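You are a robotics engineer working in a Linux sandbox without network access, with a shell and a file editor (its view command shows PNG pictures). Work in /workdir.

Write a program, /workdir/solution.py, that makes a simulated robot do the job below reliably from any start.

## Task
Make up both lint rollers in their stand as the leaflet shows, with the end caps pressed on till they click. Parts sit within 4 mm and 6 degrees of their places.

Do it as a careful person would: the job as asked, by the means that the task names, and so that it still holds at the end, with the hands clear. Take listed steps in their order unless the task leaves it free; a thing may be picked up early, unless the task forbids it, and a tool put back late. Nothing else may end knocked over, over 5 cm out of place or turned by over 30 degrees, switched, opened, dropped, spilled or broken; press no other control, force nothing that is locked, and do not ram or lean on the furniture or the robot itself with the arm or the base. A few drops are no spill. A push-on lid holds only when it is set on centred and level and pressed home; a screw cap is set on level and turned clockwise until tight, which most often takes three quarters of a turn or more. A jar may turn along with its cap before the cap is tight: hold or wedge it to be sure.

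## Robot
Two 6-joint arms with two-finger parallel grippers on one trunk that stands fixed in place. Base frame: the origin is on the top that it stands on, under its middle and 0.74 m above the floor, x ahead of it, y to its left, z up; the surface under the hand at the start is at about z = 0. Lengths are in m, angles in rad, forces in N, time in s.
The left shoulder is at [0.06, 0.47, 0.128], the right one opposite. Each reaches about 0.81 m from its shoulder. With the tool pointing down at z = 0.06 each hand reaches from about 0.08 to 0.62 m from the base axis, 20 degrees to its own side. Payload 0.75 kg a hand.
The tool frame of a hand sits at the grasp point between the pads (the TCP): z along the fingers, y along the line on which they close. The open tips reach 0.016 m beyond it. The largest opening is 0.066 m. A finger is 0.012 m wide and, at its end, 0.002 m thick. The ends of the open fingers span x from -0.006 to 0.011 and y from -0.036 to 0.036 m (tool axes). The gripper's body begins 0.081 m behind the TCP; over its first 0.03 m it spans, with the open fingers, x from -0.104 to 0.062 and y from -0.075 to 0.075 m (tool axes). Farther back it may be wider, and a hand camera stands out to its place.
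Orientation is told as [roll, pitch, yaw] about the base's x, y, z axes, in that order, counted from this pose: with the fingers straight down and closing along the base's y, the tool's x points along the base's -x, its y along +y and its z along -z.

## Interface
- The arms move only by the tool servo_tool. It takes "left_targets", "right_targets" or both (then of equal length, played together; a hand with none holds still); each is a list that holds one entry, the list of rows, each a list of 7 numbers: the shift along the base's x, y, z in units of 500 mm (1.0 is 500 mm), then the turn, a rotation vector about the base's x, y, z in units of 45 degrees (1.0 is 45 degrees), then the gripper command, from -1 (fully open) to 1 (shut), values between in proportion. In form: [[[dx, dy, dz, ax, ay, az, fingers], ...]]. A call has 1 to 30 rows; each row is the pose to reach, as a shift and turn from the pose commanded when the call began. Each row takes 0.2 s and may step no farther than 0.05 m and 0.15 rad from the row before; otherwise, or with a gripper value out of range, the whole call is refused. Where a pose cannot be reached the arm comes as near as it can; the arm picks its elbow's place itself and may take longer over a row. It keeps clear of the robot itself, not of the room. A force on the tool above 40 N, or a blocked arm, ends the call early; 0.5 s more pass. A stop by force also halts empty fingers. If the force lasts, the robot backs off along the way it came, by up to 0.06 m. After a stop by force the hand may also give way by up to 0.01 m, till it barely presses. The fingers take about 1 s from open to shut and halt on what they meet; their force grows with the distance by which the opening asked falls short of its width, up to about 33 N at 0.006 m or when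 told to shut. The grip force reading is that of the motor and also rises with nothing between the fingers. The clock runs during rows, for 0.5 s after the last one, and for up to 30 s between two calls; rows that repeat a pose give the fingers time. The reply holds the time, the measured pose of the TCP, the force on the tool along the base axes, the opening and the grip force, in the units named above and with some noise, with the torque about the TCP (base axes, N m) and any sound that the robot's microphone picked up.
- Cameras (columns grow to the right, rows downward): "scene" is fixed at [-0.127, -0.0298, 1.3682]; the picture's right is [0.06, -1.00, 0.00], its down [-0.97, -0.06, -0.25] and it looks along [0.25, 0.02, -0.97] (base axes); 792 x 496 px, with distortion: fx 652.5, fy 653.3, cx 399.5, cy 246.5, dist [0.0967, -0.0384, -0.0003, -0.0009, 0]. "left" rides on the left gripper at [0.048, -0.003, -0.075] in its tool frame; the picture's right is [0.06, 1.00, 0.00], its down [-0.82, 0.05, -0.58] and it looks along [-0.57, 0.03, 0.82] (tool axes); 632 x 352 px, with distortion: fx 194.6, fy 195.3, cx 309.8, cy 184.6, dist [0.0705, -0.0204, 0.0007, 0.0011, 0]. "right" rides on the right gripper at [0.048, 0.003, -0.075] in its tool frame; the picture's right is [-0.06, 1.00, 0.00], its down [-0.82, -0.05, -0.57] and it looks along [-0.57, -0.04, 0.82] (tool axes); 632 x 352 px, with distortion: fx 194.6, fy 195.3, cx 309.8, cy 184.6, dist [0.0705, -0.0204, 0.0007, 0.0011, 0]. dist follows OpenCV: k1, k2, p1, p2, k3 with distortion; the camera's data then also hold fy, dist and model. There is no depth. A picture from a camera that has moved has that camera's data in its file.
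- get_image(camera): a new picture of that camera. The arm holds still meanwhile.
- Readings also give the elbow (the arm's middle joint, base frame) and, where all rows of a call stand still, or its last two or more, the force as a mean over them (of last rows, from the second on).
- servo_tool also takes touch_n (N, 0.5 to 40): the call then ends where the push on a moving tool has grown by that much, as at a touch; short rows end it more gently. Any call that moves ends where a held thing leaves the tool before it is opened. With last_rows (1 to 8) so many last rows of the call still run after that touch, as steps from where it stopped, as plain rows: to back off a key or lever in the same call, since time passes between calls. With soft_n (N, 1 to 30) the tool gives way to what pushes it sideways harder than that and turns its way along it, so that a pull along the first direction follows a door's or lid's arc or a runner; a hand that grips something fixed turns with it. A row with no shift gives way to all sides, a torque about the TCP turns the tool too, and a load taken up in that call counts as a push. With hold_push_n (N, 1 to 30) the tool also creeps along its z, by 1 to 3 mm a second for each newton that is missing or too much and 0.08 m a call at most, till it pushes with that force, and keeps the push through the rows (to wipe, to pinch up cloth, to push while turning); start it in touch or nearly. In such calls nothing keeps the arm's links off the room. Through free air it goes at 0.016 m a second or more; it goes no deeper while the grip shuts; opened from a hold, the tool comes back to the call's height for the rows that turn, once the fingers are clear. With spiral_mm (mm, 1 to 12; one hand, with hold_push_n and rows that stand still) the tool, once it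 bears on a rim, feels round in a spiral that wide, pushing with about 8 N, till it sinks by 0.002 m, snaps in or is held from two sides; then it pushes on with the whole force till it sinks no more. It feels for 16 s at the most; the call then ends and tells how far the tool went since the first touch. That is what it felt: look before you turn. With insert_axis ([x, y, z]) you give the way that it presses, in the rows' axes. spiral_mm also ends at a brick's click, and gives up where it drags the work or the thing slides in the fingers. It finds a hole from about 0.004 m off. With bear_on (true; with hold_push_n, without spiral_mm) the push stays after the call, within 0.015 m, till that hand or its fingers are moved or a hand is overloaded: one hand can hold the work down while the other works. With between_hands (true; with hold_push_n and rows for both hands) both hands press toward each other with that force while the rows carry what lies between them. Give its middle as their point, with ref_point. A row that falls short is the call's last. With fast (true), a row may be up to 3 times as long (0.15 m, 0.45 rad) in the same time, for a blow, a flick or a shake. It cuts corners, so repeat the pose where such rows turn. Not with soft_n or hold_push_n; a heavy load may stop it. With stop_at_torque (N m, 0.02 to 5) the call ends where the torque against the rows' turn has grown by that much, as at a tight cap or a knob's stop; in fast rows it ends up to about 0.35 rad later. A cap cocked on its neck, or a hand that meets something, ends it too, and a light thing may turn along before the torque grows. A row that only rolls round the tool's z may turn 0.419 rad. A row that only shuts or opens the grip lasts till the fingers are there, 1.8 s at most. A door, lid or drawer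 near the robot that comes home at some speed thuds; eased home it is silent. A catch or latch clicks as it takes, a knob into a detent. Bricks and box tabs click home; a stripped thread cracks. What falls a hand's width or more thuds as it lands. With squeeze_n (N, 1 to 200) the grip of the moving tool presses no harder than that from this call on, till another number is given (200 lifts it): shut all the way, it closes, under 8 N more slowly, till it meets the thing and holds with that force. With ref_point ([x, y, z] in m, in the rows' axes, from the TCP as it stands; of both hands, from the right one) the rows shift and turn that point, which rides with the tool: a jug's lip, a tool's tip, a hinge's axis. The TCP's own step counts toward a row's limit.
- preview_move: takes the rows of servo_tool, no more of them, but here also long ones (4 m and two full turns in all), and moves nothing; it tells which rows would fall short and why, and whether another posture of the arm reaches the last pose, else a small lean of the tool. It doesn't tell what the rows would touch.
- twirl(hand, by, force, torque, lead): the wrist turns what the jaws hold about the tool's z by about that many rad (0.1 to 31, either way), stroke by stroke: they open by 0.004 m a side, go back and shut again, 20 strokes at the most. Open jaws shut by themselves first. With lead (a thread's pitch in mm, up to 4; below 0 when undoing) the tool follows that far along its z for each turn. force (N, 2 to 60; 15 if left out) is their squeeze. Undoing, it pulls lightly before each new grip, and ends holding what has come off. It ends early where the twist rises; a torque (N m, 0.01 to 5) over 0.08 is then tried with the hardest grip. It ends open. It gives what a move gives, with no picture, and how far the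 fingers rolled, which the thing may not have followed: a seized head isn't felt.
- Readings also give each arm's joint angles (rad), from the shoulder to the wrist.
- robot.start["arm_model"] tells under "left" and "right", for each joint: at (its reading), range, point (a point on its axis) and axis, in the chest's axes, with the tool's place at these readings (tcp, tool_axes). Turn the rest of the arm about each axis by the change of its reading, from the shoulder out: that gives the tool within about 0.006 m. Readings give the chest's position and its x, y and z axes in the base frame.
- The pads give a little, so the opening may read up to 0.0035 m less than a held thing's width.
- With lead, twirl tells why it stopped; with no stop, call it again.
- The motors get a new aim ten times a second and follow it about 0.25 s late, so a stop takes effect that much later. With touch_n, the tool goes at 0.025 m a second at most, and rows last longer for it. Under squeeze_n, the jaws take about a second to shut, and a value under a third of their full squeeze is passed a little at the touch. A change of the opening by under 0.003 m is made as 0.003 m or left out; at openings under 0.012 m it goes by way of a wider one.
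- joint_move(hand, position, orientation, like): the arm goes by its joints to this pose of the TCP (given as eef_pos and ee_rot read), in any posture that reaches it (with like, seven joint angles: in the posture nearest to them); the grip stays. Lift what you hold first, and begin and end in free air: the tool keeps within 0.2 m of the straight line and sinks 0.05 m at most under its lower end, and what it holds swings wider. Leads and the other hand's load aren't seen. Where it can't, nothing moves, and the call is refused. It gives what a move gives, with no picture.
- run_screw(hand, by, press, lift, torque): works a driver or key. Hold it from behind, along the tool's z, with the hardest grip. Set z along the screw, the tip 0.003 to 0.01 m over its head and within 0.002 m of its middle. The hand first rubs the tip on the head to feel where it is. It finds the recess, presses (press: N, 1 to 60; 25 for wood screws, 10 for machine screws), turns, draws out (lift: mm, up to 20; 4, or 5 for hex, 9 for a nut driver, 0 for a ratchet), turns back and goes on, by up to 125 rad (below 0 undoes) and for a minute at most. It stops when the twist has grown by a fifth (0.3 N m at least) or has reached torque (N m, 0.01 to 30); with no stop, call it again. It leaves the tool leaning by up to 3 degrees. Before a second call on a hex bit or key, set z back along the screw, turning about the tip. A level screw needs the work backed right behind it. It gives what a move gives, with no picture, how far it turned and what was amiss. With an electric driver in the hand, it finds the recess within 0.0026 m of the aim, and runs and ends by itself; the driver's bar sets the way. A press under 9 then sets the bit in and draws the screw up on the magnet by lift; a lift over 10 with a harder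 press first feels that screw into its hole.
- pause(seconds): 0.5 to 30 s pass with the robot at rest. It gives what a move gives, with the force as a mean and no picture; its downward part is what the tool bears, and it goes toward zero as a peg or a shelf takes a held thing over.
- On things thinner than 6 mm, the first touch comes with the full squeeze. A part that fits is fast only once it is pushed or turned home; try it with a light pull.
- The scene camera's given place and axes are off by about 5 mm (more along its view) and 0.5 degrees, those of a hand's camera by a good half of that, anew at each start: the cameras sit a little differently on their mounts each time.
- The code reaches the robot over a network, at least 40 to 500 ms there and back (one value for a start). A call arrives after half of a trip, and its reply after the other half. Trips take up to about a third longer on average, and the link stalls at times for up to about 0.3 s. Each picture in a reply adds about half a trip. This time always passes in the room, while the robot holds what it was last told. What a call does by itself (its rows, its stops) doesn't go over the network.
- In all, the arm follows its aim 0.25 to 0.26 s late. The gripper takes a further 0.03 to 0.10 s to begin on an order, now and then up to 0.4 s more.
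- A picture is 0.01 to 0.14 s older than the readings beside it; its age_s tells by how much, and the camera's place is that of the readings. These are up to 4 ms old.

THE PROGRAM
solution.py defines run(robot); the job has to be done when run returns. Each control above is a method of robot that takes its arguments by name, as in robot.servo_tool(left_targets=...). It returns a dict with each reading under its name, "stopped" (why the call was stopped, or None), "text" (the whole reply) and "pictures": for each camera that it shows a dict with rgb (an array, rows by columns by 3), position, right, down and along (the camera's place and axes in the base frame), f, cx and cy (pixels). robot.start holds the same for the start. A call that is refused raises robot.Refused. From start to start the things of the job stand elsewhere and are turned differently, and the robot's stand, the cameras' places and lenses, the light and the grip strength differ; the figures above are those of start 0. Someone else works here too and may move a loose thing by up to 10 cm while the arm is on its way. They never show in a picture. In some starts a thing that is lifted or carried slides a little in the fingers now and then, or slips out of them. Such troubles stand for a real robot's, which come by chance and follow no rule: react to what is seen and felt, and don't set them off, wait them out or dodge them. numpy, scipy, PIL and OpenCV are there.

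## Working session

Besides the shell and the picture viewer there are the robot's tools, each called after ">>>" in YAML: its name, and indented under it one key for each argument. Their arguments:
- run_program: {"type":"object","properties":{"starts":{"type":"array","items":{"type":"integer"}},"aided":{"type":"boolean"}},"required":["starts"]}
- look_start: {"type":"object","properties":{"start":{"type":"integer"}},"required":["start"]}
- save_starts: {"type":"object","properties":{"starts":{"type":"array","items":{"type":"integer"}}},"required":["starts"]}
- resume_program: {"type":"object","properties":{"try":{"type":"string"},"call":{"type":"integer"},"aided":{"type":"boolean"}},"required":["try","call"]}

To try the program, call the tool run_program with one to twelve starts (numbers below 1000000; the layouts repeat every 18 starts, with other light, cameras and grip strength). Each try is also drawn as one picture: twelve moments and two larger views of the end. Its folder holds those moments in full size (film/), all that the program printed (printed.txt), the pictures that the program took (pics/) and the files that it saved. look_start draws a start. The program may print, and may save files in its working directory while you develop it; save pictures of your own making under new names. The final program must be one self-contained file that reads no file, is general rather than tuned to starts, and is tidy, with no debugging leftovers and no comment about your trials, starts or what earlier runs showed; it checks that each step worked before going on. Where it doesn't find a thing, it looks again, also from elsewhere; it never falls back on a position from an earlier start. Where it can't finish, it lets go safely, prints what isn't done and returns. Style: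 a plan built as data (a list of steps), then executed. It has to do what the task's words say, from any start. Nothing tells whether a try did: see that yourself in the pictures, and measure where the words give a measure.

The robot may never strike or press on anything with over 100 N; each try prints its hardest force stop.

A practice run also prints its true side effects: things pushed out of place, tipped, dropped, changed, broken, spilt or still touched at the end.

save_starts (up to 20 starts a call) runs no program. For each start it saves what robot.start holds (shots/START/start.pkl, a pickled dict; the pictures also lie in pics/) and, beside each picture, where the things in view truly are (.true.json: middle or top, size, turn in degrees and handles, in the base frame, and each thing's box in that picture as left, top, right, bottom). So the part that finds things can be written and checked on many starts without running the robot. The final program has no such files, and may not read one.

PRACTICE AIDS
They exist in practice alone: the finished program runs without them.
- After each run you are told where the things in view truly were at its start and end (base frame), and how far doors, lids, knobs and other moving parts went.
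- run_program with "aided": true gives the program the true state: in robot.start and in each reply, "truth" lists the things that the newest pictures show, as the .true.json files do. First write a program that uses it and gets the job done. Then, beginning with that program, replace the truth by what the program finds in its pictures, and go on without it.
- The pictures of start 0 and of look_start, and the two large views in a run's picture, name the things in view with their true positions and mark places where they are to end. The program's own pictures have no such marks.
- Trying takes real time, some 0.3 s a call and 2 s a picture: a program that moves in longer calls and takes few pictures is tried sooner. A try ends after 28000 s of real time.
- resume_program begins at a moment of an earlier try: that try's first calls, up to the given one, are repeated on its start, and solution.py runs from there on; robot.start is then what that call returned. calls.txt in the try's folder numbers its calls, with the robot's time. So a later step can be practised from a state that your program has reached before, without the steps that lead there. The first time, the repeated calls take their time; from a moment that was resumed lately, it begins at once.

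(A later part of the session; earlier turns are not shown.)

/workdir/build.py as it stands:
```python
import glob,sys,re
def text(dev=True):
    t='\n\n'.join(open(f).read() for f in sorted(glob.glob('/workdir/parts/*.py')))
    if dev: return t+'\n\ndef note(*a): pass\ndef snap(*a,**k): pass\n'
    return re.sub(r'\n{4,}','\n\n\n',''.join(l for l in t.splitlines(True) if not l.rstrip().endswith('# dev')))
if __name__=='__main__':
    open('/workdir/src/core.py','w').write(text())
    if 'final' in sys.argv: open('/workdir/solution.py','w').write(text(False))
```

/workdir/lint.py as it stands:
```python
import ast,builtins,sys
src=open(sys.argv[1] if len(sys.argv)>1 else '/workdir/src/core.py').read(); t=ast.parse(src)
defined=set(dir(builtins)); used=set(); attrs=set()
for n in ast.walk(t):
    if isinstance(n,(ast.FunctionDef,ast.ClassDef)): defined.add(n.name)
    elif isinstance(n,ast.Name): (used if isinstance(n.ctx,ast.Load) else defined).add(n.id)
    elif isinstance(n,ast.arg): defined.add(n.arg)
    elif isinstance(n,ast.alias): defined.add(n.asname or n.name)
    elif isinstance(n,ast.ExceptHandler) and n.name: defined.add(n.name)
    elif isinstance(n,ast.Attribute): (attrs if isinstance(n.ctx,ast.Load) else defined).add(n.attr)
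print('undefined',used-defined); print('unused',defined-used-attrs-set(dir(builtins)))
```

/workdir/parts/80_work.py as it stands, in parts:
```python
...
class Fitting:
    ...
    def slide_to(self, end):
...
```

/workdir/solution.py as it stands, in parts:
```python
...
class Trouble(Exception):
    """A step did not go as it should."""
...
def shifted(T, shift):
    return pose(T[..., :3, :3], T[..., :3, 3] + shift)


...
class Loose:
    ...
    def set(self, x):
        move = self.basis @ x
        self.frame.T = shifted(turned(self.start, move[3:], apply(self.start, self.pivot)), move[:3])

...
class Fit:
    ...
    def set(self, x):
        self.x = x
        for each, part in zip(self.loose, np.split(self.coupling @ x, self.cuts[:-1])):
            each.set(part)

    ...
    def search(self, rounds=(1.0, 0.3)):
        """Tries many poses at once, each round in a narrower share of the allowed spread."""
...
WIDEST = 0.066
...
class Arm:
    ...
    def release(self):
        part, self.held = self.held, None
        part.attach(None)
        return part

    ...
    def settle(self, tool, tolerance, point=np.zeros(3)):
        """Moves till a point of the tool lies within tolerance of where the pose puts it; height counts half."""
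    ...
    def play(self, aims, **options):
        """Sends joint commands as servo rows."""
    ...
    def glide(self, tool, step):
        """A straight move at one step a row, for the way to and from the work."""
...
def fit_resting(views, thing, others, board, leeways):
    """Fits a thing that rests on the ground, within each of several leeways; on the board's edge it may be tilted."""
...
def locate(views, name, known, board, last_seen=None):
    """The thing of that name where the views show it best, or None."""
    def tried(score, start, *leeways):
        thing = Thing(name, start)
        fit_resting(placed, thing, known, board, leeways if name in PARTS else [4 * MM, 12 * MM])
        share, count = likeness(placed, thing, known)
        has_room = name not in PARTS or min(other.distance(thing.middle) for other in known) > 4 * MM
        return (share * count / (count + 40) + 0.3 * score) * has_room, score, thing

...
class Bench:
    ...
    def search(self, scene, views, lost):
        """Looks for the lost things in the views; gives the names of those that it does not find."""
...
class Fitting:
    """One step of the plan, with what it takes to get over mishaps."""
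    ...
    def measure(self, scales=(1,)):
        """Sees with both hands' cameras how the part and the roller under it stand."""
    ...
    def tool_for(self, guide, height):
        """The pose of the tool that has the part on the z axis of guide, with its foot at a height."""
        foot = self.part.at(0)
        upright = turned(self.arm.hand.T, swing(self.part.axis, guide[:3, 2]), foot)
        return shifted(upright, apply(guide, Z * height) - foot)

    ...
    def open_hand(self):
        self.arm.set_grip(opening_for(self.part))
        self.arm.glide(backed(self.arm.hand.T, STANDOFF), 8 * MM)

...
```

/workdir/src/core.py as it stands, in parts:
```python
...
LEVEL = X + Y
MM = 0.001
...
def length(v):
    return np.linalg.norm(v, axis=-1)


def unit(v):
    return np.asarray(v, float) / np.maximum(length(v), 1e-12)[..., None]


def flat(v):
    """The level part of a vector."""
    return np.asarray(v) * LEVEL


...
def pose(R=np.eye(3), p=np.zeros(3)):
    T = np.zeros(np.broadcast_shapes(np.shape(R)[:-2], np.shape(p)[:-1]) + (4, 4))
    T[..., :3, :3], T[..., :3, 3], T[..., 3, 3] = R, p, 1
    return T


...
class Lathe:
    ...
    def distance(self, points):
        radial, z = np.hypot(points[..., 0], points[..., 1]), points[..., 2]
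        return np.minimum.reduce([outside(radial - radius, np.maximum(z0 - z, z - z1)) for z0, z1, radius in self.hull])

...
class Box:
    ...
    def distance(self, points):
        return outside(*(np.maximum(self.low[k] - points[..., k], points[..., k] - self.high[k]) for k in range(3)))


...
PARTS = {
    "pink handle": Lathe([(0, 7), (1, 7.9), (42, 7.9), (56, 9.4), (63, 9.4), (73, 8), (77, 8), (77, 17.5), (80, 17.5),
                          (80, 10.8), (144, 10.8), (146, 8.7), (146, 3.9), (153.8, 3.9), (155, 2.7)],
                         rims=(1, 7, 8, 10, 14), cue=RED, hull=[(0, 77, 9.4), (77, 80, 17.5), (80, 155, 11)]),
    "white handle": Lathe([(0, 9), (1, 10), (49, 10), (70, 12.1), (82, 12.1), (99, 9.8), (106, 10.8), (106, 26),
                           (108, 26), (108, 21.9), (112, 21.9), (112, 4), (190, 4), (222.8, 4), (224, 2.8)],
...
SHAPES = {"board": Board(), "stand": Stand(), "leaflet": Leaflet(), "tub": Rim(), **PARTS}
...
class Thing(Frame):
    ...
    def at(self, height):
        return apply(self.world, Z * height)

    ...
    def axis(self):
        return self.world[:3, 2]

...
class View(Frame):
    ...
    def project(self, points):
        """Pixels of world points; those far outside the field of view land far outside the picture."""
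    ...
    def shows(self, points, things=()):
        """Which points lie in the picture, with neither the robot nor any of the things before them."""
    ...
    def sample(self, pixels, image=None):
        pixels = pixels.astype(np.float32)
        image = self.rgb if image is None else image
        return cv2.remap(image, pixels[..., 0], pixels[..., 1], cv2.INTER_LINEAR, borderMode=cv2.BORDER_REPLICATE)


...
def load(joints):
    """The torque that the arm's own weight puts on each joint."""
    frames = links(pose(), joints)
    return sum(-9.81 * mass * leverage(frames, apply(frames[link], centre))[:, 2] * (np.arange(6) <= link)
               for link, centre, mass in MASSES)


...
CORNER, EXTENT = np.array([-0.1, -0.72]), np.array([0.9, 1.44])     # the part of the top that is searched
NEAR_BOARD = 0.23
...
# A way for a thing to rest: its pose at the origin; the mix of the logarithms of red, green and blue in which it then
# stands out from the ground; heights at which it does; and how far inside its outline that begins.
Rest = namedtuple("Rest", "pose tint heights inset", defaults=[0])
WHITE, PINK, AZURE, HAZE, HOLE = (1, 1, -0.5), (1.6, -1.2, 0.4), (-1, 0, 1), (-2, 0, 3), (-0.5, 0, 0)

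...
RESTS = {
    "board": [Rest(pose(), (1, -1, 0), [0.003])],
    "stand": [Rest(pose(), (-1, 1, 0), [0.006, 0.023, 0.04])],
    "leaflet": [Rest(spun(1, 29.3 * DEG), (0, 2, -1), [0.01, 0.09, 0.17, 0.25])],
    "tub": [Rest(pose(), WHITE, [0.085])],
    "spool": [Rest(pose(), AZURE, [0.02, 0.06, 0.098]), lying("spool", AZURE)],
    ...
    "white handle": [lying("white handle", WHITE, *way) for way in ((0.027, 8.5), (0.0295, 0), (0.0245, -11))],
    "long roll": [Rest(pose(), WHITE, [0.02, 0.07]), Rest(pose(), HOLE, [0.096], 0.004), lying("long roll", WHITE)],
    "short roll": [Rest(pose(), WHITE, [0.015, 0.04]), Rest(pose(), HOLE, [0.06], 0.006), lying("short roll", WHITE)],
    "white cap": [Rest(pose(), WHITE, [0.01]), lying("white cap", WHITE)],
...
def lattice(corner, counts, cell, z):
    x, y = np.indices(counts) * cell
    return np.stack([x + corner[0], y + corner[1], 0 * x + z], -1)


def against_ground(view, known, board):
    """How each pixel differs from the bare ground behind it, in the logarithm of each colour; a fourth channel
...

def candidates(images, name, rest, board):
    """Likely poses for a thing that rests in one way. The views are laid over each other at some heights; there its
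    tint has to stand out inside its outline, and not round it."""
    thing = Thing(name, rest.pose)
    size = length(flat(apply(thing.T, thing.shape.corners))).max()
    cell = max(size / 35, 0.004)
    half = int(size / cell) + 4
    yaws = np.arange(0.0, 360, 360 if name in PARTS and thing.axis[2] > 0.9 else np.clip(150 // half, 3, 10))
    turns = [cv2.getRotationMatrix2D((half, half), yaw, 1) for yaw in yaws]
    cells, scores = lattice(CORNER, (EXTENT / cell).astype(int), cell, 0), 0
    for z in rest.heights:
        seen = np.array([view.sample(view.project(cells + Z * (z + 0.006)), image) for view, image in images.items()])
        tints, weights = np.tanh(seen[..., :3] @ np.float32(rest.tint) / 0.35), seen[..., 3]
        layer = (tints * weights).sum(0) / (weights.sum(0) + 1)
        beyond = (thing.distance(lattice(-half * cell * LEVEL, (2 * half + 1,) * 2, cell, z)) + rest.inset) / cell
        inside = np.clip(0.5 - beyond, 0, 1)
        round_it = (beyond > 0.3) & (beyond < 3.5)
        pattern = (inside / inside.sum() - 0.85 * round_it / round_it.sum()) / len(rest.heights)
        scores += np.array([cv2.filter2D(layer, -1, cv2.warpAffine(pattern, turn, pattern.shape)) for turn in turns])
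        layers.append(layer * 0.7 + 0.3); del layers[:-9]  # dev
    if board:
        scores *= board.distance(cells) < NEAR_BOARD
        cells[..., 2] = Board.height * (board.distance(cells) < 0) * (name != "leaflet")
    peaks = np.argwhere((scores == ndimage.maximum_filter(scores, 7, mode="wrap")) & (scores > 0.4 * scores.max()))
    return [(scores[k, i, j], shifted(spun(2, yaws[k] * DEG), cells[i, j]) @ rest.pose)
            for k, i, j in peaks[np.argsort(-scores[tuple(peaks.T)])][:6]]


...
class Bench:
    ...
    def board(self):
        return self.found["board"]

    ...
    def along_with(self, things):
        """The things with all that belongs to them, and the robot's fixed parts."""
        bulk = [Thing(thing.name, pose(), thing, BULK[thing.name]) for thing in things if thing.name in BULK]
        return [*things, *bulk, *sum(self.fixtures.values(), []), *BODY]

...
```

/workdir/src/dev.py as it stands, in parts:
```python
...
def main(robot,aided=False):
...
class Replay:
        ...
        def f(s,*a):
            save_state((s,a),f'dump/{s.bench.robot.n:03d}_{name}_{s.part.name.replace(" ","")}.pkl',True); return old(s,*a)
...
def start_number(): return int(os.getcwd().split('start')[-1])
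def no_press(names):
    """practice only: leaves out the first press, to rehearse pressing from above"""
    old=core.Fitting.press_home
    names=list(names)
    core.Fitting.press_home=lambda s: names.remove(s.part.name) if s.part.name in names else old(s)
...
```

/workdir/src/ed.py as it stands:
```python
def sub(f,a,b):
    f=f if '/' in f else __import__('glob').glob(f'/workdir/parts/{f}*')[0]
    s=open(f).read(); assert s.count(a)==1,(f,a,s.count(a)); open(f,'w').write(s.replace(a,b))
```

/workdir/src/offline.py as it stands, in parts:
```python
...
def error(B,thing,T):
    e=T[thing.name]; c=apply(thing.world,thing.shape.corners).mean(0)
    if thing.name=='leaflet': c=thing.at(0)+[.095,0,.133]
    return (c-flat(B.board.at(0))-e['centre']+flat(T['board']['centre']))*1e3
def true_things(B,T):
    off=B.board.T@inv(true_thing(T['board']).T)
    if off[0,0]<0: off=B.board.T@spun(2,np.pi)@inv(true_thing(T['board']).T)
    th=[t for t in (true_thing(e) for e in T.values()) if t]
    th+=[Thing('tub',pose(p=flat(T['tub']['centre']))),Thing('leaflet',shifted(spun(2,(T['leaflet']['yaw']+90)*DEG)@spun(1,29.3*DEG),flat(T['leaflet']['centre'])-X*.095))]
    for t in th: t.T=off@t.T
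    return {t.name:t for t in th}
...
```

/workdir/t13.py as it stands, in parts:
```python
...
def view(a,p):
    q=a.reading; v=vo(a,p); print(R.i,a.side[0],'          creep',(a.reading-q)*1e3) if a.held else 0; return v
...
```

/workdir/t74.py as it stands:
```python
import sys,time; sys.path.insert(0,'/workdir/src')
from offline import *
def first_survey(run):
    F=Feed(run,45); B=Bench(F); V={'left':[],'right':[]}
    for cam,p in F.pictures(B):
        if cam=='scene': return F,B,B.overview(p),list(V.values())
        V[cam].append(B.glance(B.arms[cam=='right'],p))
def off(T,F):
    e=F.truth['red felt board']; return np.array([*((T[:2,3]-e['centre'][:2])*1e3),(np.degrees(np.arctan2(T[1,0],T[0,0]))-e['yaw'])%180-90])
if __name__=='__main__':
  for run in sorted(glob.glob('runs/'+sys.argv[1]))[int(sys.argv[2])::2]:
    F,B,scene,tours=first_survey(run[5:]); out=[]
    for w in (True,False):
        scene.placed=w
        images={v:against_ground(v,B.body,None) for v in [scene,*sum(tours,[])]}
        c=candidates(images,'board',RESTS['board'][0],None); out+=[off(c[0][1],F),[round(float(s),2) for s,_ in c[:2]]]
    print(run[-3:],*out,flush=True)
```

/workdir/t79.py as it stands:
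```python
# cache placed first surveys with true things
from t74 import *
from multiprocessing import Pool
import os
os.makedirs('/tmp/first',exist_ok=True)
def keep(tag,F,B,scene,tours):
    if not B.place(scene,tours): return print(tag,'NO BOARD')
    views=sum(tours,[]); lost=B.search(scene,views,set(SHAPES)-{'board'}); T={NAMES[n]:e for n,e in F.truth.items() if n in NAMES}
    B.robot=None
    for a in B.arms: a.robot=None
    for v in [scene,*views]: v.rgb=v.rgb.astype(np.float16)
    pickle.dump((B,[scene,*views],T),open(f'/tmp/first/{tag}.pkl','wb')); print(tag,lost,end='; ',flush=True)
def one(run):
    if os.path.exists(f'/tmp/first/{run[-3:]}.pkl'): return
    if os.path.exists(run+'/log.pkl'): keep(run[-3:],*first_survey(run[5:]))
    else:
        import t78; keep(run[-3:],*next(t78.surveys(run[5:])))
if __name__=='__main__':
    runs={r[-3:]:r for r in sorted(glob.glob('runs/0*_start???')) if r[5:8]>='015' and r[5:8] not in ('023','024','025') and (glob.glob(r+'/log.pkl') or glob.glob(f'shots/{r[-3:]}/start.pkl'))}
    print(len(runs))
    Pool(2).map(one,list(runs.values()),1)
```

View /workdir/pics/a.png

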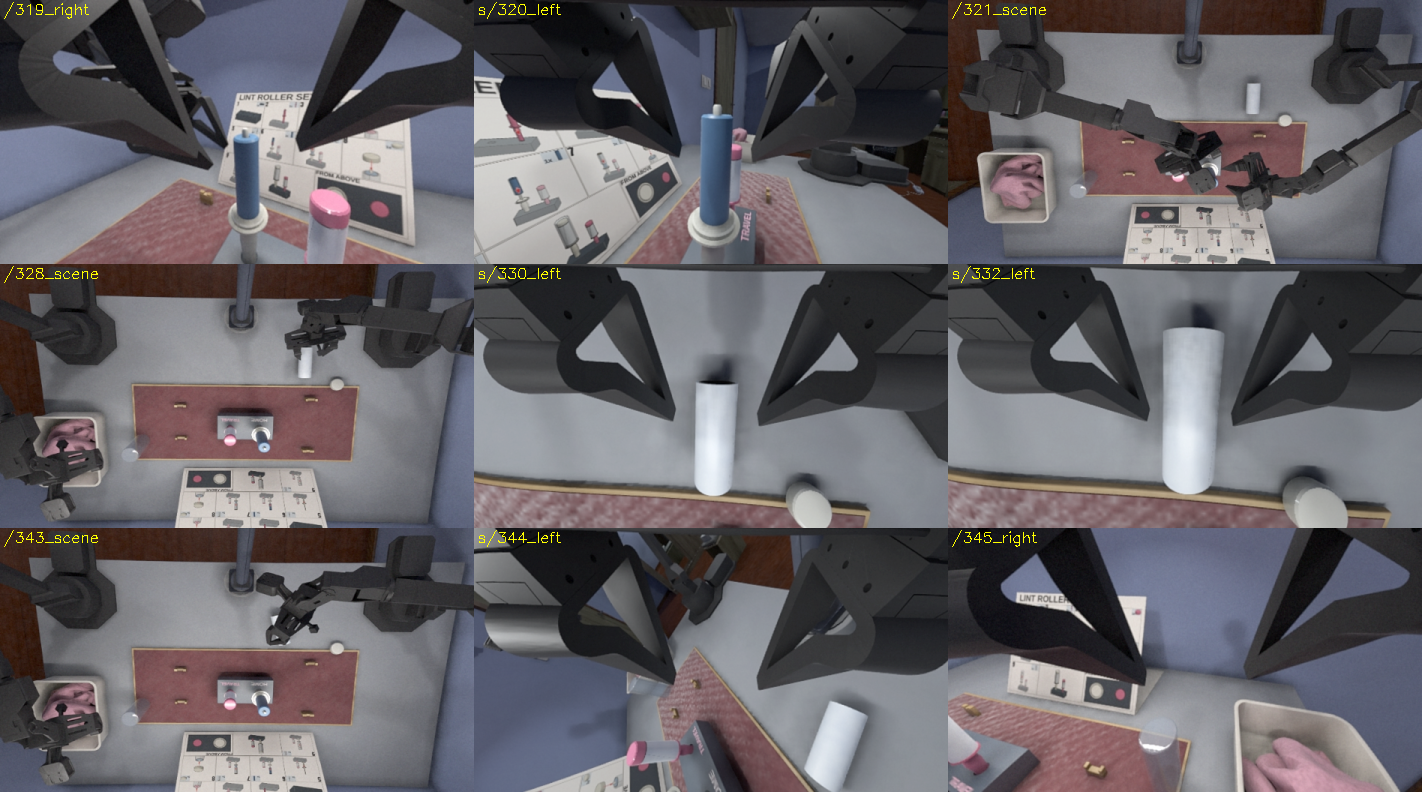

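```bash
cd /workdir && python3 build.py && python3 lint.py; cat > t81.py <<'EOF'
# rank of the true place among the candidates
import sys; sys.path.insert(0,'/workdir/src')
from offline import *
from multiprocessing import Pool
def get(f):
    B,V,T=pickle.load(open(f,'rb'))
    for v in V: v.rgb=v.rgb.astype(np.float32)
    for n,t in B.found.items(): t.shape=SHAPES[n]
    return B,V,T
def one(f):
    B,V,T=get(f); out={}; names=list(RESTS)
    for name in (sys.argv[2].split(',') if sys.argv[2:] else PARTS):
        known=B.along_with([B.found[n] for n in names[:names.index(name)] if n in B.found])
        true=B.found[name].middle if name in B.found else true_things(B,T)[name].middle
        images={v:against_ground(v,known,B.board) for v in V}; r=[]
        for rest in RESTS[name]:
            c=candidates(images,name,rest,B.board)
            hit=[k for k,(s,P) in enumerate(c) if length(flat(Thing(name,P).middle-true))<.009]
            false=max([s for k,(s,P) in enumerate(c) if length(flat(Thing(name,P).middle-true))>.02],default=0)
            r.append((hit[0],round(float(c[hit[0]][0]),2),round(float(false),2)) if hit else None)
        out[name]=r
    return f[-7:-4],out
if __name__=='__main__':
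    R=dict(Pool(2).map(one,sorted(glob.glob(f'/tmp/first/{sys.argv[1]}.pkl')),1))
    pickle.dump(R,open('/tmp/ranks.pkl','wb'))
    for name in next(iter(R.values())):
        m={k:max([h[1]/max(h[2],.4*h[1]) for h in v[name] if h],default=0) for k,v in R.items()}
        print(name,'hits per rest',[sum(v[name][i] is not None for v in R.values()) for i in range(len(RESTS[name]))])
        for k in sorted(m,key=m.get)[:5]: print('   ',k,round(m[k],2),R[k][name])
EOF
sleep 560; cat /tmp/t79.out
```

```text
undefined set()
unused {'coarse', '_', 'hue', 'run'}
75
119 set(); 120 set(); 121 set(); 122 set(); 123 set(); 124 set(); 126 set(); 125 set(); 127 set(); 128 set(); 130 set(); 131 set(); 132 set(); 133 set(); 134 set(); 135 set(); 136 set(); 200 set(); 201 set(); 202 set(); 143 set(); 144 set(); 145 set(); 146 set(); 147 set(); 148 set(); 149 set(); 150 set(); 151 set(); 152 set(); 153 set(); 203 set(); 154 set(); 155 set(); 
```

```bash
for i in $(seq 57); do pgrep -f t79.py >/dev/null || break; sleep 10; done; cat /tmp/t79.out; ls /tmp/first | wc -l
```

```text
75
119 set(); 120 set(); 121 set(); 122 set(); 123 set(); 124 set(); 126 set(); 125 set(); 127 set(); 128 set(); 130 set(); 131 set(); 132 set(); 133 set(); 134 set(); 135 set(); 136 set(); 200 set(); 201 set(); 202 set(); 143 set(); 144 set(); 145 set(); 146 set(); 147 set(); 148 set(); 149 set(); 150 set(); 151 set(); 152 set(); 153 set(); 203 set(); 154 set(); 155 set(); 156 set(); 157 set(); 158 set(); 159 set(); 160 set(); 161 set(); 162 set(); 163 set(); 164 set(); 165 set(); 204 {'short roll'}; 205 set(); 65
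```

```bash
for i in $(seq 57); do pgrep -f "python3 t79" >/dev/null || break; sleep 10; done; tail -c 200 /tmp/t79.out; ls /tmp/first | wc -l
```

```text
(); 152 set(); 153 set(); 203 set(); 154 set(); 155 set(); 156 set(); 157 set(); 158 set(); 159 set(); 160 set(); 161 set(); 162 set(); 163 set(); 164 set(); 165 set(); 204 {'short roll'}; 205 set(); 65
```

```bash
cd /workdir && export OMP_NUM_THREADS=1 OPENBLAS_NUM_THREADS=1 && time timeout 570 python3 t81.py '*'
```

```text
real	9m30.016s
user	0m0.684s
sys	0m0.100s
```

```bash
cd /workdir; pgrep -af "python3 t" ; free -m | head -2; ls -la /tmp/first | tail -4; export OMP_NUM_THREADS=1 OPENBLAS_NUM_THREADS=1; time timeout 200 python3 t81.py '20[45]'
```

```text
               total        used        free      shared  buff/cache   available
Mem:            3984         371        3128          13         766        3613
-rw-r--r-- 1 agent agent 21555561 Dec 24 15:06 212.pkl
-rw-r--r-- 1 agent agent 21555553 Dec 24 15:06 213.pkl
-rw-r--r-- 1 agent agent 21555566 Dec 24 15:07 214.pkl
-rw-r--r-- 1 agent agent 21555564 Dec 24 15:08 215.pkl
pink handle hits per rest [2, 2, 2]
    204 0.98 [(2, 0.4, 0.51), (1, 0.47, 0.48), (2, 0.39, 0.48)]
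    205 1.16 [(0, 0.37, 0.34), (0, 0.46, 0.44), (0, 0.37, 0.32)]
white handle hits per rest [2, 2, 0]
    204 0.98 [(2, 0.63, 0.86), (1, 0.57, 0.58), None]
    205 1.18 [(2, 0.66, 0.71), (0, 0.6, 0.51), None]
short roll hits per rest [0, 0, 1]
    204 0 [None, None, None]
    205 1.53 [None, None, (0, 0.87, 0.57)]
long roll hits per rest [1, 1, 1]
    205 1.12 [(0, 0.43, 0.39), (0, 0.28, 0.25), None]
    204 1.96 [None, None, (0, 0.92, 0.47)]
spool hits per rest [2, 0]
    205 1.95 [(0, 0.41, 0.21), None]
    204 1.95 [(0, 0.43, 0.22), None]
pink cap hits per rest [2, 2]
    205 1.0 [(0, 0.68, 0.68), (4, 0.56, 0.58)]
    204 1.53 [(0, 0.72, 0.47), (0, 0.67, 0.56)]
white cap hits per rest [2, 2]
    205 2.5 [(0, 0.93, 0.0), (0, 0.71, 0.3)]
    204 2.5 [(0, 0.9, 0.0), (0, 0.73, 0.0)]
cover hits per rest [2, 1]
    204 2.5 [(0, 0.44, 0.0), None]
    205 2.5 [(0, 0.48, 0.0), (0, 0.39, 0.37)]
real	0m19.668s
user	0m33.562s
sys	0m2.958s
```

```bash
cd /workdir && export OMP_NUM_THREADS=1 OPENBLAS_NUM_THREADS=1 && cat stub_test.py && python3 t81.py '*' > /tmp/t81.out 2>&1; cat /tmp/t81.out
```

```text
import sys; sys.path.insert(0,'/workdir/src')
import dev
def run(robot):
    n=dev.start_number()
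    if n in (139,140): dev.no_press(('pink cap','white cap'))
    if n==141: dev.shove_stand('pink cap',.05)
    if n==142: dev.shove_stand('long roll',.04)
    dev.drop_test(robot,{137:{'short roll':4,'cover':2}})
Still running in the background as job /tmp/bash_jobs.1000/a6cb71ed3233 (pid 11938).
```

```bash
cat /tmp/t81.out
```

```text
pink handle hits per rest [75, 75, 75]
    150 0.98 [(2, 0.4, 0.5), (1, 0.47, 0.48), (2, 0.39, 0.47)]
    204 0.98 [(2, 0.4, 0.51), (1, 0.47, 0.48), (2, 0.39, 0.48)]
    114 0.98 [(2, 0.43, 0.54), (1, 0.51, 0.52), (2, 0.42, 0.51)]
    118 1.02 [(2, 0.43, 0.5), (0, 0.49, 0.48), (2, 0.42, 0.47)]
    154 1.02 [(2, 0.42, 0.51), (0, 0.49, 0.48), (2, 0.41, 0.49)]
white handle hits per rest [75, 75, 52]
    208 0.92 [(2, 0.71, 0.94), (1, 0.61, 0.66), (3, 0.63, 0.88)]
    100 0.95 [(2, 0.69, 0.96), (1, 0.63, 0.66), (3, 0.61, 0.9)]
    154 0.96 [(2, 0.72, 0.96), (1, 0.65, 0.68), (3, 0.64, 0.9)]
    118 0.97 [(2, 0.71, 0.94), (1, 0.64, 0.66), (3, 0.64, 0.88)]
    136 0.97 [(2, 0.74, 0.96), (1, 0.66, 0.68), (3, 0.68, 0.9)]
short roll hits per rest [60, 70, 20]
    204 0 [None, None, None]
    150 0.81 [None, (4, 0.17, 0.21), None]
    143 0.96 [None, (1, 0.23, 0.24), None]
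    123 0.97 [(1, 0.56, 0.58), (1, 0.23, 0.24), None]
    132 1.0 [None, (0, 0.19, 0.19), None]
long roll hits per rest [39, 47, 20]
    103 0 [None, None, None]
    114 0 [None, None, None]
    150 0 [None, None, None]
    156 0 [None, None, None]
    158 0 [None, None, None]
spool hits per rest [75, 17]
    162 1.57 [(0, 0.44, 0.28), None]
    126 1.59 [(0, 0.43, 0.27), None]
    165 1.68 [(0, 0.42, 0.25), None]
    108 1.69 [(0, 0.44, 0.26), None]
    144 1.69 [(0, 0.44, 0.26), None]
pink cap hits per rest [75, 73]
    134 0.9 [(1, 0.61, 0.68), (2, 0.53, 0.66)]
    152 0.91 [(1, 0.63, 0.69), (2, 0.56, 0.66)]
    116 0.92 [(1, 0.6, 0.65), (2, 0.52, 0.63)]
    206 0.98 [(1, 0.62, 0.63), (2, 0.55, 0.6)]
    133 0.98 [(1, 0.65, 0.66), None]
white cap hits per rest [75, 72]
    130 1.87 [(0, 0.78, 0.42), (0, 0.58, 0.31)]
    202 1.95 [(0, 0.76, 0.39), (2, 0.43, 0.29)]
    148 2.02 [(0, 0.85, 0.42), (0, 0.61, 0.32)]
    212 2.07 [(0, 0.68, 0.33), (0, 0.56, 0.27)]
    158 2.09 [(0, 0.69, 0.33), (0, 0.56, 0.27)]
cover hits per rest [65, 20]
    107 0 [None, None]
    125 0 [None, None]
    143 0 [None, None]
    161 0 [None, None]
    202 0 [None, None]
```

```bash
cd /workdir && export OMP_NUM_THREADS=1 OPENBLAS_NUM_THREADS=1 && cat > t82.py <<'EOF'
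from t81 import *
def ring(V,name,known,board,images,mode):
    sh=PARTS[name]; cell=mode.get('cell',.004); half=int(sh.radius/cell)+4
    cells=lattice(CORNER,(EXTENT/cell).astype(int),cell,0); r=length(lattice(-half*cell*LEVEL,(2*half+1,)*2,cell,0))
    inner=sh.rings[0][0]*MM
    inside=np.clip(.5-(r-inner+.0025)/cell,0,1)
    rnd=np.exp(-((r-(inner+sh.radius)/2)/.003)**2) if mode.get('thin') else ((r-inner+.0025)/cell>.3)&((r-inner+.0025)/cell<3.5)
    pat=inside/inside.sum()-mode.get('k',.85)*rnd/rnd.sum()
    d=board.distance(cells); out=[]
    for z in ([sh.height,sh.height+.008] if mode.get('exact') else [sh.height+mode.get('dz',.002)]):
        seen=np.array([v.sample(v.project(cells+Z*z),im) for v,im in images.items()])
        t,w=np.tanh(seen[...,0]*-.5/.35),seen[...,3]
        if mode.get('vis'): w=np.array([v.shows(cells+Z*z,known) for v in V])*1.
        if mode.get('steep'): w=w*np.array([np.clip(unit(v.eye-cells-Z*z)[...,2]*1.5,0,1)**2 for v in V])
        out.append(cv2.filter2D((t*w).sum(0)/(w.sum(0)+1),-1,pat))
    s=np.where(d<0,out[-1],out[0])*(d<NEAR_BOARD)
    return s,cells
MODES=[{},dict(dz=.006),dict(exact=1),dict(dz=.006,thin=1,k=1),dict(exact=1,thin=1,k=1),dict(dz=.006,thin=1,k=1,steep=1),dict(dz=.006,thin=1,k=1,vis=1),dict(dz=.006,k=1),dict(dz=.006,thin=1,k=1.2)]
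def one(f):
    B,V,T=get(f); names=list(RESTS)
    for name in ('short roll','long roll'):
        th=B.found.get(name) or true_things(B,T)[name]
        if th.axis[2]<.8: continue
        known=B.along_with([B.found[n] for n in names[:names.index(name)] if n in B.found])
        images={v:against_ground(v,known,B.board) for v in V}; r=[]
        for m in MODES:
            s,cells=ring(V,name,known,B.board,images,m); d=length(cells-flat(th.at(th.shape.height)))
            r.append('%.2f/%.2f'%(s[d<.006].max(),s[d>.02].max()))
        print(f[-7:-4],name[:5],'%.0f %.2f'%(th.at(0)[2]*1e3,th.axis[2]),*r,flush=True)
Pool(2).map(one,[f'/tmp/first/{n}.pkl' for n in sys.argv[1].split(',')],1)
EOF
time timeout 500 python3 t82.py 204,150,143,123,132,205,206,207,209,211,213,215
```

```text
204 short 8 1.00 0.23/0.27 0.45/0.27 0.54/0.26 0.53/0.23 0.65/0.22 0.61/0.23 0.61/0.41 0.47/0.25 0.57/0.21
150 short 8 1.00 0.24/0.28 0.50/0.28 0.53/0.27 0.61/0.22 0.66/0.22 0.65/0.21 0.64/0.40 0.53/0.26 0.66/0.19
123 short 8 1.00 0.41/0.32 0.60/0.31 0.63/0.33 0.80/0.25 0.83/0.27 0.82/0.25 0.70/0.42 0.62/0.29 0.86/0.23
143 short 8 1.00 0.37/0.31 0.51/0.31 0.51/0.31 0.66/0.23 0.67/0.24 0.65/0.22 0.56/0.41 0.52/0.27 0.70/0.18
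123 long  8 1.00 0.61/0.29 0.69/0.29 0.65/0.29 0.81/0.22 0.75/0.20 0.81/0.22 0.76/0.28 0.71/0.26 0.85/0.24
143 long  8 1.00 0.53/0.27 0.64/0.28 0.67/0.27 0.75/0.25 0.80/0.21 0.75/0.20 0.75/0.29 0.67/0.27 0.79/0.24
132 short 8 1.00 0.31/0.27 0.54/0.24 0.62/0.27 0.64/0.21 0.75/0.21 0.72/0.21 0.69/0.42 0.56/0.22 0.68/0.20
205 long  8 1.00 0.36/0.25 0.55/0.25 0.61/0.25 0.67/0.19 0.75/0.19 0.77/0.18 0.68/0.22 0.57/0.23 0.72/0.15
207 short 0 1.00 0.78/0.26 0.66/0.25 0.79/0.24 0.74/0.19 0.96/0.19 0.75/0.19 0.66/0.43 0.67/0.22 0.78/0.16
206 short 8 1.00 0.64/0.28 0.74/0.27 0.77/0.26 0.98/0.21 1.02/0.21 0.97/0.21 0.89/0.43 0.77/0.24 1.05/0.17
206 long  8 1.00 0.64/0.26 0.71/0.27 0.74/0.26 0.85/0.18 0.90/0.18 0.85/0.18 0.83/0.24 0.73/0.24 0.90/0.19
209 short 0 1.00 0.54/0.24 0.54/0.24 0.56/0.24 0.65/0.18 0.69/0.17 0.65/0.16 0.49/0.40 0.54/0.23 0.68/0.16
209 long  0 1.00 0.61/0.25 0.52/0.25 0.60/0.26 0.53/0.22 0.68/0.22 0.53/0.19 0.53/0.23 0.52/0.25 0.53/0.21
211 short 8 1.00 0.47/0.27 0.63/0.26 0.65/0.27 0.76/0.22 0.81/0.22 0.77/0.22 0.69/0.38 0.65/0.22 0.81/0.19
211 long  8 1.00 0.26/0.31 0.49/0.33 0.56/0.31 0.54/0.22 0.67/0.22 0.66/0.19 0.56/0.26 0.49/0.29 0.56/0.19
213 short 8 1.00 0.34/0.28 0.56/0.27 0.62/0.29 0.72/0.21 0.79/0.23 0.73/0.20 0.66/0.38 0.59/0.25 0.78/0.17
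215 short 8 1.00 0.38/0.36 0.54/0.34 0.53/0.35 0.71/0.24 0.69/0.27 0.69/0.24 0.64/0.42 0.55/0.30 0.76/0.19
213 long  8 1.00 0.52/0.24 0.61/0.23 0.58/0.25 0.71/0.19 0.67/0.19 0.71/0.19 0.68/0.24 0.63/0.22 0.75/0.21
215 long  8 1.00 0.55/0.29 0.64/0.32 0.68/0.28 0.72/0.27 0.79/0.21 0.72/0.19 0.72/0.27 0.66/0.31 0.76/0.24
real	0m36.947s
user	0m58.467s
sys	0m8.331s
```

```bash
cd /workdir && export OMP_NUM_THREADS=1 OPENBLAS_NUM_THREADS=1 && python3 - <<'EOF'
import sys
sys.path.insert(0,'src')
from ed import sub
sub('70','''# stands out from the ground; heights at which it does; and how far inside its outline that begins.
Rest = namedtuple("Rest", "pose tint heights inset", defaults=[0])
''','''# stands out from the ground; and heights at which it does. An upright roll also stands out by the hole in its top.
Rest = namedtuple("Rest", "pose tint heights")
''')
sub('70','Rest(pose(), HOLE, [0.096], 0.004)','Rest(pose(), HOLE, [0.1])')
sub('70','Rest(pose(), HOLE, [0.06], 0.006)','Rest(pose(), HOLE, [0.064])')
sub('70','''def candidates(images, name, rest, board):''','''def stencil(thing, tint, spots, cell):
    """Weights for the spots of a layer: above 0 where a thing has the tint, below 0 just round that."""
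    if tint == HOLE:
        beyond = (length(flat(spots)) - thing.shape.radius) / cell
        inside, round_it, against = np.clip(-0.9 - beyond, 0, 1), np.exp(-((beyond + 0.4) / 0.75) ** 2), 1
    else:
        beyond = thing.distance(spots) / cell
        inside, round_it, against = np.clip(0.5 - beyond, 0, 1), (beyond > 0.3) & (beyond < 3.5), 0.85
    return inside / inside.sum() - against * round_it / round_it.sum()


def candidates(images, name, rest, board):''')
sub('70','''        beyond = (thing.distance(lattice(-half * cell * LEVEL, (2 * half + 1,) * 2, cell, z)) + rest.inset) / cell
        inside = np.clip(0.5 - beyond, 0, 1)
        round_it = (beyond > 0.3) & (beyond < 3.5)
        pattern = (inside / inside.sum() - 0.85 * round_it / round_it.sum()) / len(rest.heights)
''','''        spots = lattice(-half * cell * LEVEL, (2 * half + 1,) * 2, cell, z)
        pattern = stencil(thing, rest.tint, spots, cell) / len(rest.heights)
''')
EOF
python3 build.py; cat > t83.py <<'EOF'
from t81 import *
def one(f):
    B,V,T=get(f); names=list(RESTS)
    for name in sys.argv[2].split(','):
        th=B.found.get(name) or true_things(B,T)[name]
        known=B.along_with([B.found[n] for n in names[:names.index(name)] if n in B.found])
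        images={v:against_ground(v,known,B.board) for v in V}; r=[]
        for i,rest in enumerate(RESTS[name]):
            c=candidates(images,name,rest,B.board)
            if abs(rest.pose[2,2]-abs(th.axis[2]))<.3:
              r+=[(i,k,round(float(s),2),np.round((Thing(name,P).middle-th.middle)[:2]*1e3).tolist(),round(float(np.degrees(np.arccos(abs(P[:3,2]@th.axis)))))) for k,(s,P) in enumerate(c) if length(flat(Thing(name,P).middle-th.middle))<.03][:2]
        if min([np.hypot(*x[3]) for x in r],default=99)>6: print(f[-7:-4],int(f[-7:-4])%18,name,th.middle*1e3,th.axis*100,*r,flush=True)
Pool(2).map(one,sorted(glob.glob(f'/tmp/first/{sys.argv[1]}.pkl')),1)
EOF
time timeout 560 python3 t83.py '*' 'short roll,long roll,cover' | sort -k2n
```

```text
108 0 cover [ 271.7 -320.3   73. ] [   0.    0.  100.] (0, 0, 0.28, [-4.0, 16.0], 0)
162 0 cover [ 272.9 -320.3   73. ] [   0.    0.  100.] (0, 0, 0.32, [3.0, -8.0], 0)
112 4 cover [ 137.2 -176.3   25. ] [-99.8  -6.4   0. ] (1, 0, 0.44, [7.0, 0.0], 2) (1, 1, 0.44, [7.0, 0.0], 4)
130 4 cover [ 137.7 -174.1   25. ] [-99.8  -6.7   0. ] (1, 0, 0.35, [6.0, -2.0], 2) (1, 1, 0.35, [6.0, -2.0], 4)
148 4 cover [ 136.9 -177.3   25. ] [-99.7  -7.1   0. ] (1, 0, 0.43, [7.0, 1.0], 2) (1, 1, 0.43, [7.0, 1.0], 4)
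202 4 cover [ 138.1 -176.8   25. ] [-99.6  -9.    0. ] (1, 0, 0.37, [10.0, 1.0], 2) (1, 1, 0.36, [10.0, 1.0], 4)
113 5 long roll [ 491.1  275.2   19.5] [ 99.5   9.5   0. ] (2, 0, 0.91, [9.0, 1.0], 3) (2, 1, 0.91, [9.0, 1.0], 1)
131 5 long roll [ 491.8  275.6   19.5] [-99.5  -9.7   0. ] (2, 0, 0.85, [8.0, 0.0], 2) (2, 1, 0.85, [8.0, 0.0], 2)
114 6 long roll [ 587.   348.9   19.5] [ 100.     2.4    0. ] (2, 0, 0.98, [9.0, -1.0], 1) (2, 1, 0.97, [9.0, -1.0], 3)
132 6 long roll [ 588.   348.5   19.5] [ 100.     1.6    0. ] (2, 0, 0.94, [8.0, -1.0], 1) (2, 1, 0.93, [8.0, -1.0], 3)
150 6 long roll [ 587.2  349.9   19.5] [-100.    -2.6    0. ] (2, 0, 0.9, [9.0, -2.0], 1) (2, 1, 0.89, [9.0, -2.0], 3)
115 7 short roll [ 562.4 -266.7   16.1] [ 100.    2.    0.] (2, 0, 0.87, [6.0, 3.0], 1) (2, 1, 0.87, [6.0, 3.0], 1)
133 7 short roll [ 562.  -267.4   16.1] [ 100.     1.9    0. ] (2, 0, 0.9, [6.0, -1.0], 1) (2, 1, 0.9, [6.0, -1.0], 1)
205 7 short roll [ 561.3 -267.1   16.1] [ 100.     1.8    0. ] (2, 0, 0.87, [7.0, 3.0], 1) (2, 1, 0.87, [7.0, 3.0], 1)
100 10 cover [186.5 -43.2  73. ] [   0.    0.  100.] (0, 0, 0.4, [-6.0, -1.0], 0)
100 10 long roll [ 370.8  445.1   19.5] [  6.5 -99.8   0. ] (2, 0, 0.93, [1.0, 11.0], 2) (2, 1, 0.92, [1.0, 11.0], 2)
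118 10 cover [184.9 -44.3  73. ] [   0.    0.  100.] (0, 0, 0.42, [-5.0, -4.0], 0)
118 10 long roll [ 369.9  445.6   19.5] [  6.4 -99.8   0. ] (2, 0, 0.94, [2.0, 10.0], 2) (2, 1, 0.93, [-2.0, 10.0], 2)
136 10 cover [186.1 -43.5  73. ] [   0.    0.  100.] (0, 0, 0.44, [-6.0, -5.0], 0)
136 10 long roll [ 370.4  445.2   19.5] [  6.8 -99.8   0. ] (2, 0, 0.96, [2.0, 7.0], 2) (2, 1, 0.95, [-2.0, 7.0], 2)
154 10 cover [185.7 -43.3  73. ] [   0.    0.  100.] (0, 0, 0.43, [-6.0, -5.0], 0)
154 10 long roll [ 370.   446.2   19.5] [  6.8 -99.8   0. ] (2, 0, 0.94, [-2.0, 10.0], 2) (2, 1, 0.94, [-2.0, 10.0], 2)
208 10 long roll [ 370.1  445.6   19.5] [  6.6 -99.8   0. ] (2, 0, 0.95, [-2.0, 10.0], 2) (2, 1, 0.94, [-2.0, 10.0], 2)
101 11 cover [ 327.6 -415.9   65. ] [   0.    0.  100.] (0, 0, 0.4, [0.0, 8.0], 0)
119 11 cover [ 327.3 -416.2   65. ] [   0.    0.  100.] (0, 0, 0.37, [-3.0, 8.0], 0)
119 11 long roll [ 156.7  298.6   50. ] [   0.    0.  100.] (0, 0, 0.41, [3.0, -11.0], 0) (1, 0, 0.55, [-1.0, -7.0], 0)
209 11 long roll [ 156.6  298.7   50. ] [   0.    0.  100.] (0, 0, 0.47, [-1.0, -11.0], 0) (1, 0, 0.6, [-1.0, -7.0], 0)
104 14 long roll [ 312.7  455.4   19.5] [   0.2 -100.     0. ] (2, 0, 0.99, [-1.0, 9.0], 2) (2, 1, 0.99, [-1.0, 9.0], 2)
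122 14 long roll [ 312.3  456.    19.5] [  -0.1 -100.     0. ] (2, 0, 0.96, [-0.0, 8.0], 2) (2, 1, 0.96, [-0.0, 8.0], 2)
158 14 long roll [ 311.3  454.9   19.5] [   0.  100.    0.] (2, 0, 0.99, [1.0, 9.0], 2) (2, 1, 0.99, [1.0, 9.0], 2)
212 14 long roll [ 313.   455.5   19.5] [   0.1 -100.     0. ] (2, 0, 0.95, [-1.0, 9.0], 2) (2, 1, 0.95, [-1.0, 9.0], 2)
105 15 cover [ 332.2 -410.3   65. ] [   0.    0.  100.] (0, 0, 0.33, [-4.0, 6.0], 0)
123 15 cover [ 331.9 -410.8   65. ] [   0.    0.  100.] (0, 0, 0.3, [-4.0, 7.0], 0)
159 15 cover [ 331.9 -411.1   65. ] [   0.    0.  100.] (0, 0, 0.32, [-4.0, 7.0], 0)
107 17 cover [ 273.4 -375.7   65. ] [   0.    0.  100.] (0, 0, 0.25, [-5.0, 16.0], 0)
125 17 cover [ 274.4 -375.7   65. ] [   0.    0.  100.] (0, 0, 0.24, [-6.0, 16.0], 0)
143 17 cover [ 274.8 -375.2   65. ] [   0.    0.  100.] (0, 0, 0.22, [-7.0, 19.0], 0)
161 17 cover [ 274.8 -374.9   65. ] [   0.    0.  100.] (0, 0, 0.23, [-7.0, 19.0], 0)
215 17 cover [ 274.3 -372.7   65. ] [   0.    0.  100.] (0, 0, 0.23, [-6.0, 17.0], 0)/workdir/t83.py:11: RuntimeWarning: invalid value encountered in arccos
  r+=[(i,k,round(float(s),2),np.round((Thing(name,P).middle-th.middle)[:2]*1e3).tolist(),round(float(np.degrees(np.arccos(abs(P[:3,2]@th.axis)))))) for k,(s,P) in enumerate(c) if length(flat(Thing(name,P).middle-th.middle))<.03][:2]
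multiprocessing.pool.RemoteTraceback: 
"""
Traceback (most recent call last):
  File "/workdir/t83.py", line 11, in one
    r+=[(i,k,round(float(s),2),np.round((Thing(name,P).middle-th.middle)[:2]*1e3).tolist(),round(float(np.degrees(np.arccos(abs(P[:3,2]@th.axis)))))) for k,(s,P) in enumerate(c) if length(flat(Thing(name,P).middle-th.middle))<.03][:2]
                                                                                           ~~~~~^^^^^^^^^^^^^^^^^^^^^^^^^^^^^^^^^^^^^^^^^^^^^^^^^^^^
ValueError: cannot convert float NaN to integer
"""

The above exception was the direct cause of the following exception:

Traceback (most recent call last):
  File "/workdir/t83.py", line 13, in <module>
    Pool(2).map(one,sorted(glob.glob(f'/tmp/first/{sys.argv[1]}.pkl')),1)
    ~~~~~~~~~~~^^^^^^^^^^^^^^^^^^^^^^^^^^^^^^^^^^^^^^^^^^^^^^^^^^^^^^^^^^
ValueError: cannot convert float NaN to integer

real	2m51.646s
user	5m7.789s
sys	0m23.253s
```

```bash
cd /workdir && export OMP_NUM_THREADS=1 OPENBLAS_NUM_THREADS=1 && python3 - <<'EOF'
import sys
sys.path.insert(0,'src')
from ed import sub
sub('70','''    def tried(score, start, *leeways):
        thing = Thing(name, start)
        fit_resting(placed, thing, known, board, leeways if name in PARTS else [4 * MM, 12 * MM])
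''','''    def tried(score, start, leeways):
        thing = Thing(name, start)
        fit_resting(placed, thing, known, board, leeways if name in PARTS else wide)
''')
sub('70','''    placed = [view for view in views if view.placed]
    results = [tried(*candidate, 4 * MM) for rest in RESTS[name] for candidate in candidates(images, name, rest, board)]
    results += [tried(0.3, last_seen.T, 2 * MM)] if last_seen else []
    results += [tried(score, thing.T, 2 * MM, 5 * MM) for _, score, thing in sorted(results, key=first)[-2:]]
''','''    placed, wide = [view for view in views if view.placed], [4 * MM, 12 * MM]
    results = [tried(*candidate, [4 * MM] if rank else wide) for rest in RESTS[name]
               for rank, candidate in enumerate(candidates(images, name, rest, board))]
    results += [tried(0.3, last_seen.T, [2 * MM])] if last_seen else []
    results += [tried(score, thing.T, [2 * MM, 5 * MM]) for _, score, thing in sorted(results, key=first)[-2:]]
''')
EOF
python3 build.py; python3 lint.py; cat > t84.py <<'EOF'
# whole search of the parts again on the cached first surveys
from t81 import *
def one(f):
    B,V,T=get(f)
    for n in PARTS: B.found.pop(n,None); B.fixtures.pop(n,None)
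    M={}; W={}
    def note(*a):
        if a[0]=='found':
            M[a[1]]=a[-1][0]; best=max(locate.results,key=first)[1]
            W[a[1]]=round(max([m for m,t in locate.results if length(t.middle-best.middle)>.06],default=0),2)
    core.note=note
    lost=B.search(V[0],V[1:],set(PARTS))
    bad={n:round(float(length(error(B,t,T))),1) for n,t in B.found.items() if n in PARTS and n in T and 'board' in T and length(error(B,t,T))>3}
    w=min(M,key=M.get); x=max(W,key=W.get)
    print(f[-7:-4],lost or '',bad or '',w,M[w],'| wrong',x,W[x],flush=True)
Pool(2).map(one,sorted(glob.glob(f'/tmp/first/{sys.argv[1]}.pkl'))[::-1],1)
EOF
cat >> src/dev.py <<'EOF'
def leave_on_collar():
    """practice only: sets the cover on the collar once, to rehearse taking it again"""
    old=core.Fitting.slide_home; todo=[1]
    def slide_home(s):
        if s.step.collar and todo:
            todo.pop(); s.slide_to(s.step.collar+.008)
            s.arm.settle(shifted(s.tool_for(s.guide,s.step.collar+.004),Y*-.0035),.0007,s.part.T[:3,3]); s.measure()
            s.arm.glide(shifted(s.tool_for(s.guide,s.step.collar-.003),Y*-.0035),.0015); s.measure(); core.note('TESTCOLLAR')
        else: old(s)
    core.Fitting.slide_home=slide_home
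def drop_on(names):
    """practice only: opens the fingers behind the program's back once a part has started on"""
    old=core.Fitting.slide_home; names=list(names)
    def slide_home(s):
        if s.part.name in names:
            names.remove(s.part.name); a=s.arm; core.note('TESTDROP',s.part.name); g=a.grip; a.grip=WIDEST; a.play([a.aim]*2); a.release(); s.open_hand(); raise Trouble('test slip')
        old(s)
    core.Fitting.slide_home=slide_home
EOF
cat > stub_test.py <<'EOF'
import sys; sys.path.insert(0,'/workdir/src')
import dev
def run(robot):
    n=dev.start_number()
    if n in (139,): dev.no_press(('pink cap','white cap'))
    if n in (139,151,128): dev.leave_on_collar()
    if n in (140,): dev.drop_on(('pink handle','short roll','spool','long roll','cover'))
    dev.main(robot,True)
EOF
cp stub_test.py solution.py; (nohup python3 t84.py '*' > /tmp/t84.out 2>&1 &)
```

```text
undefined set()
unused {'hue', '_', 'coarse', 'run'}
```

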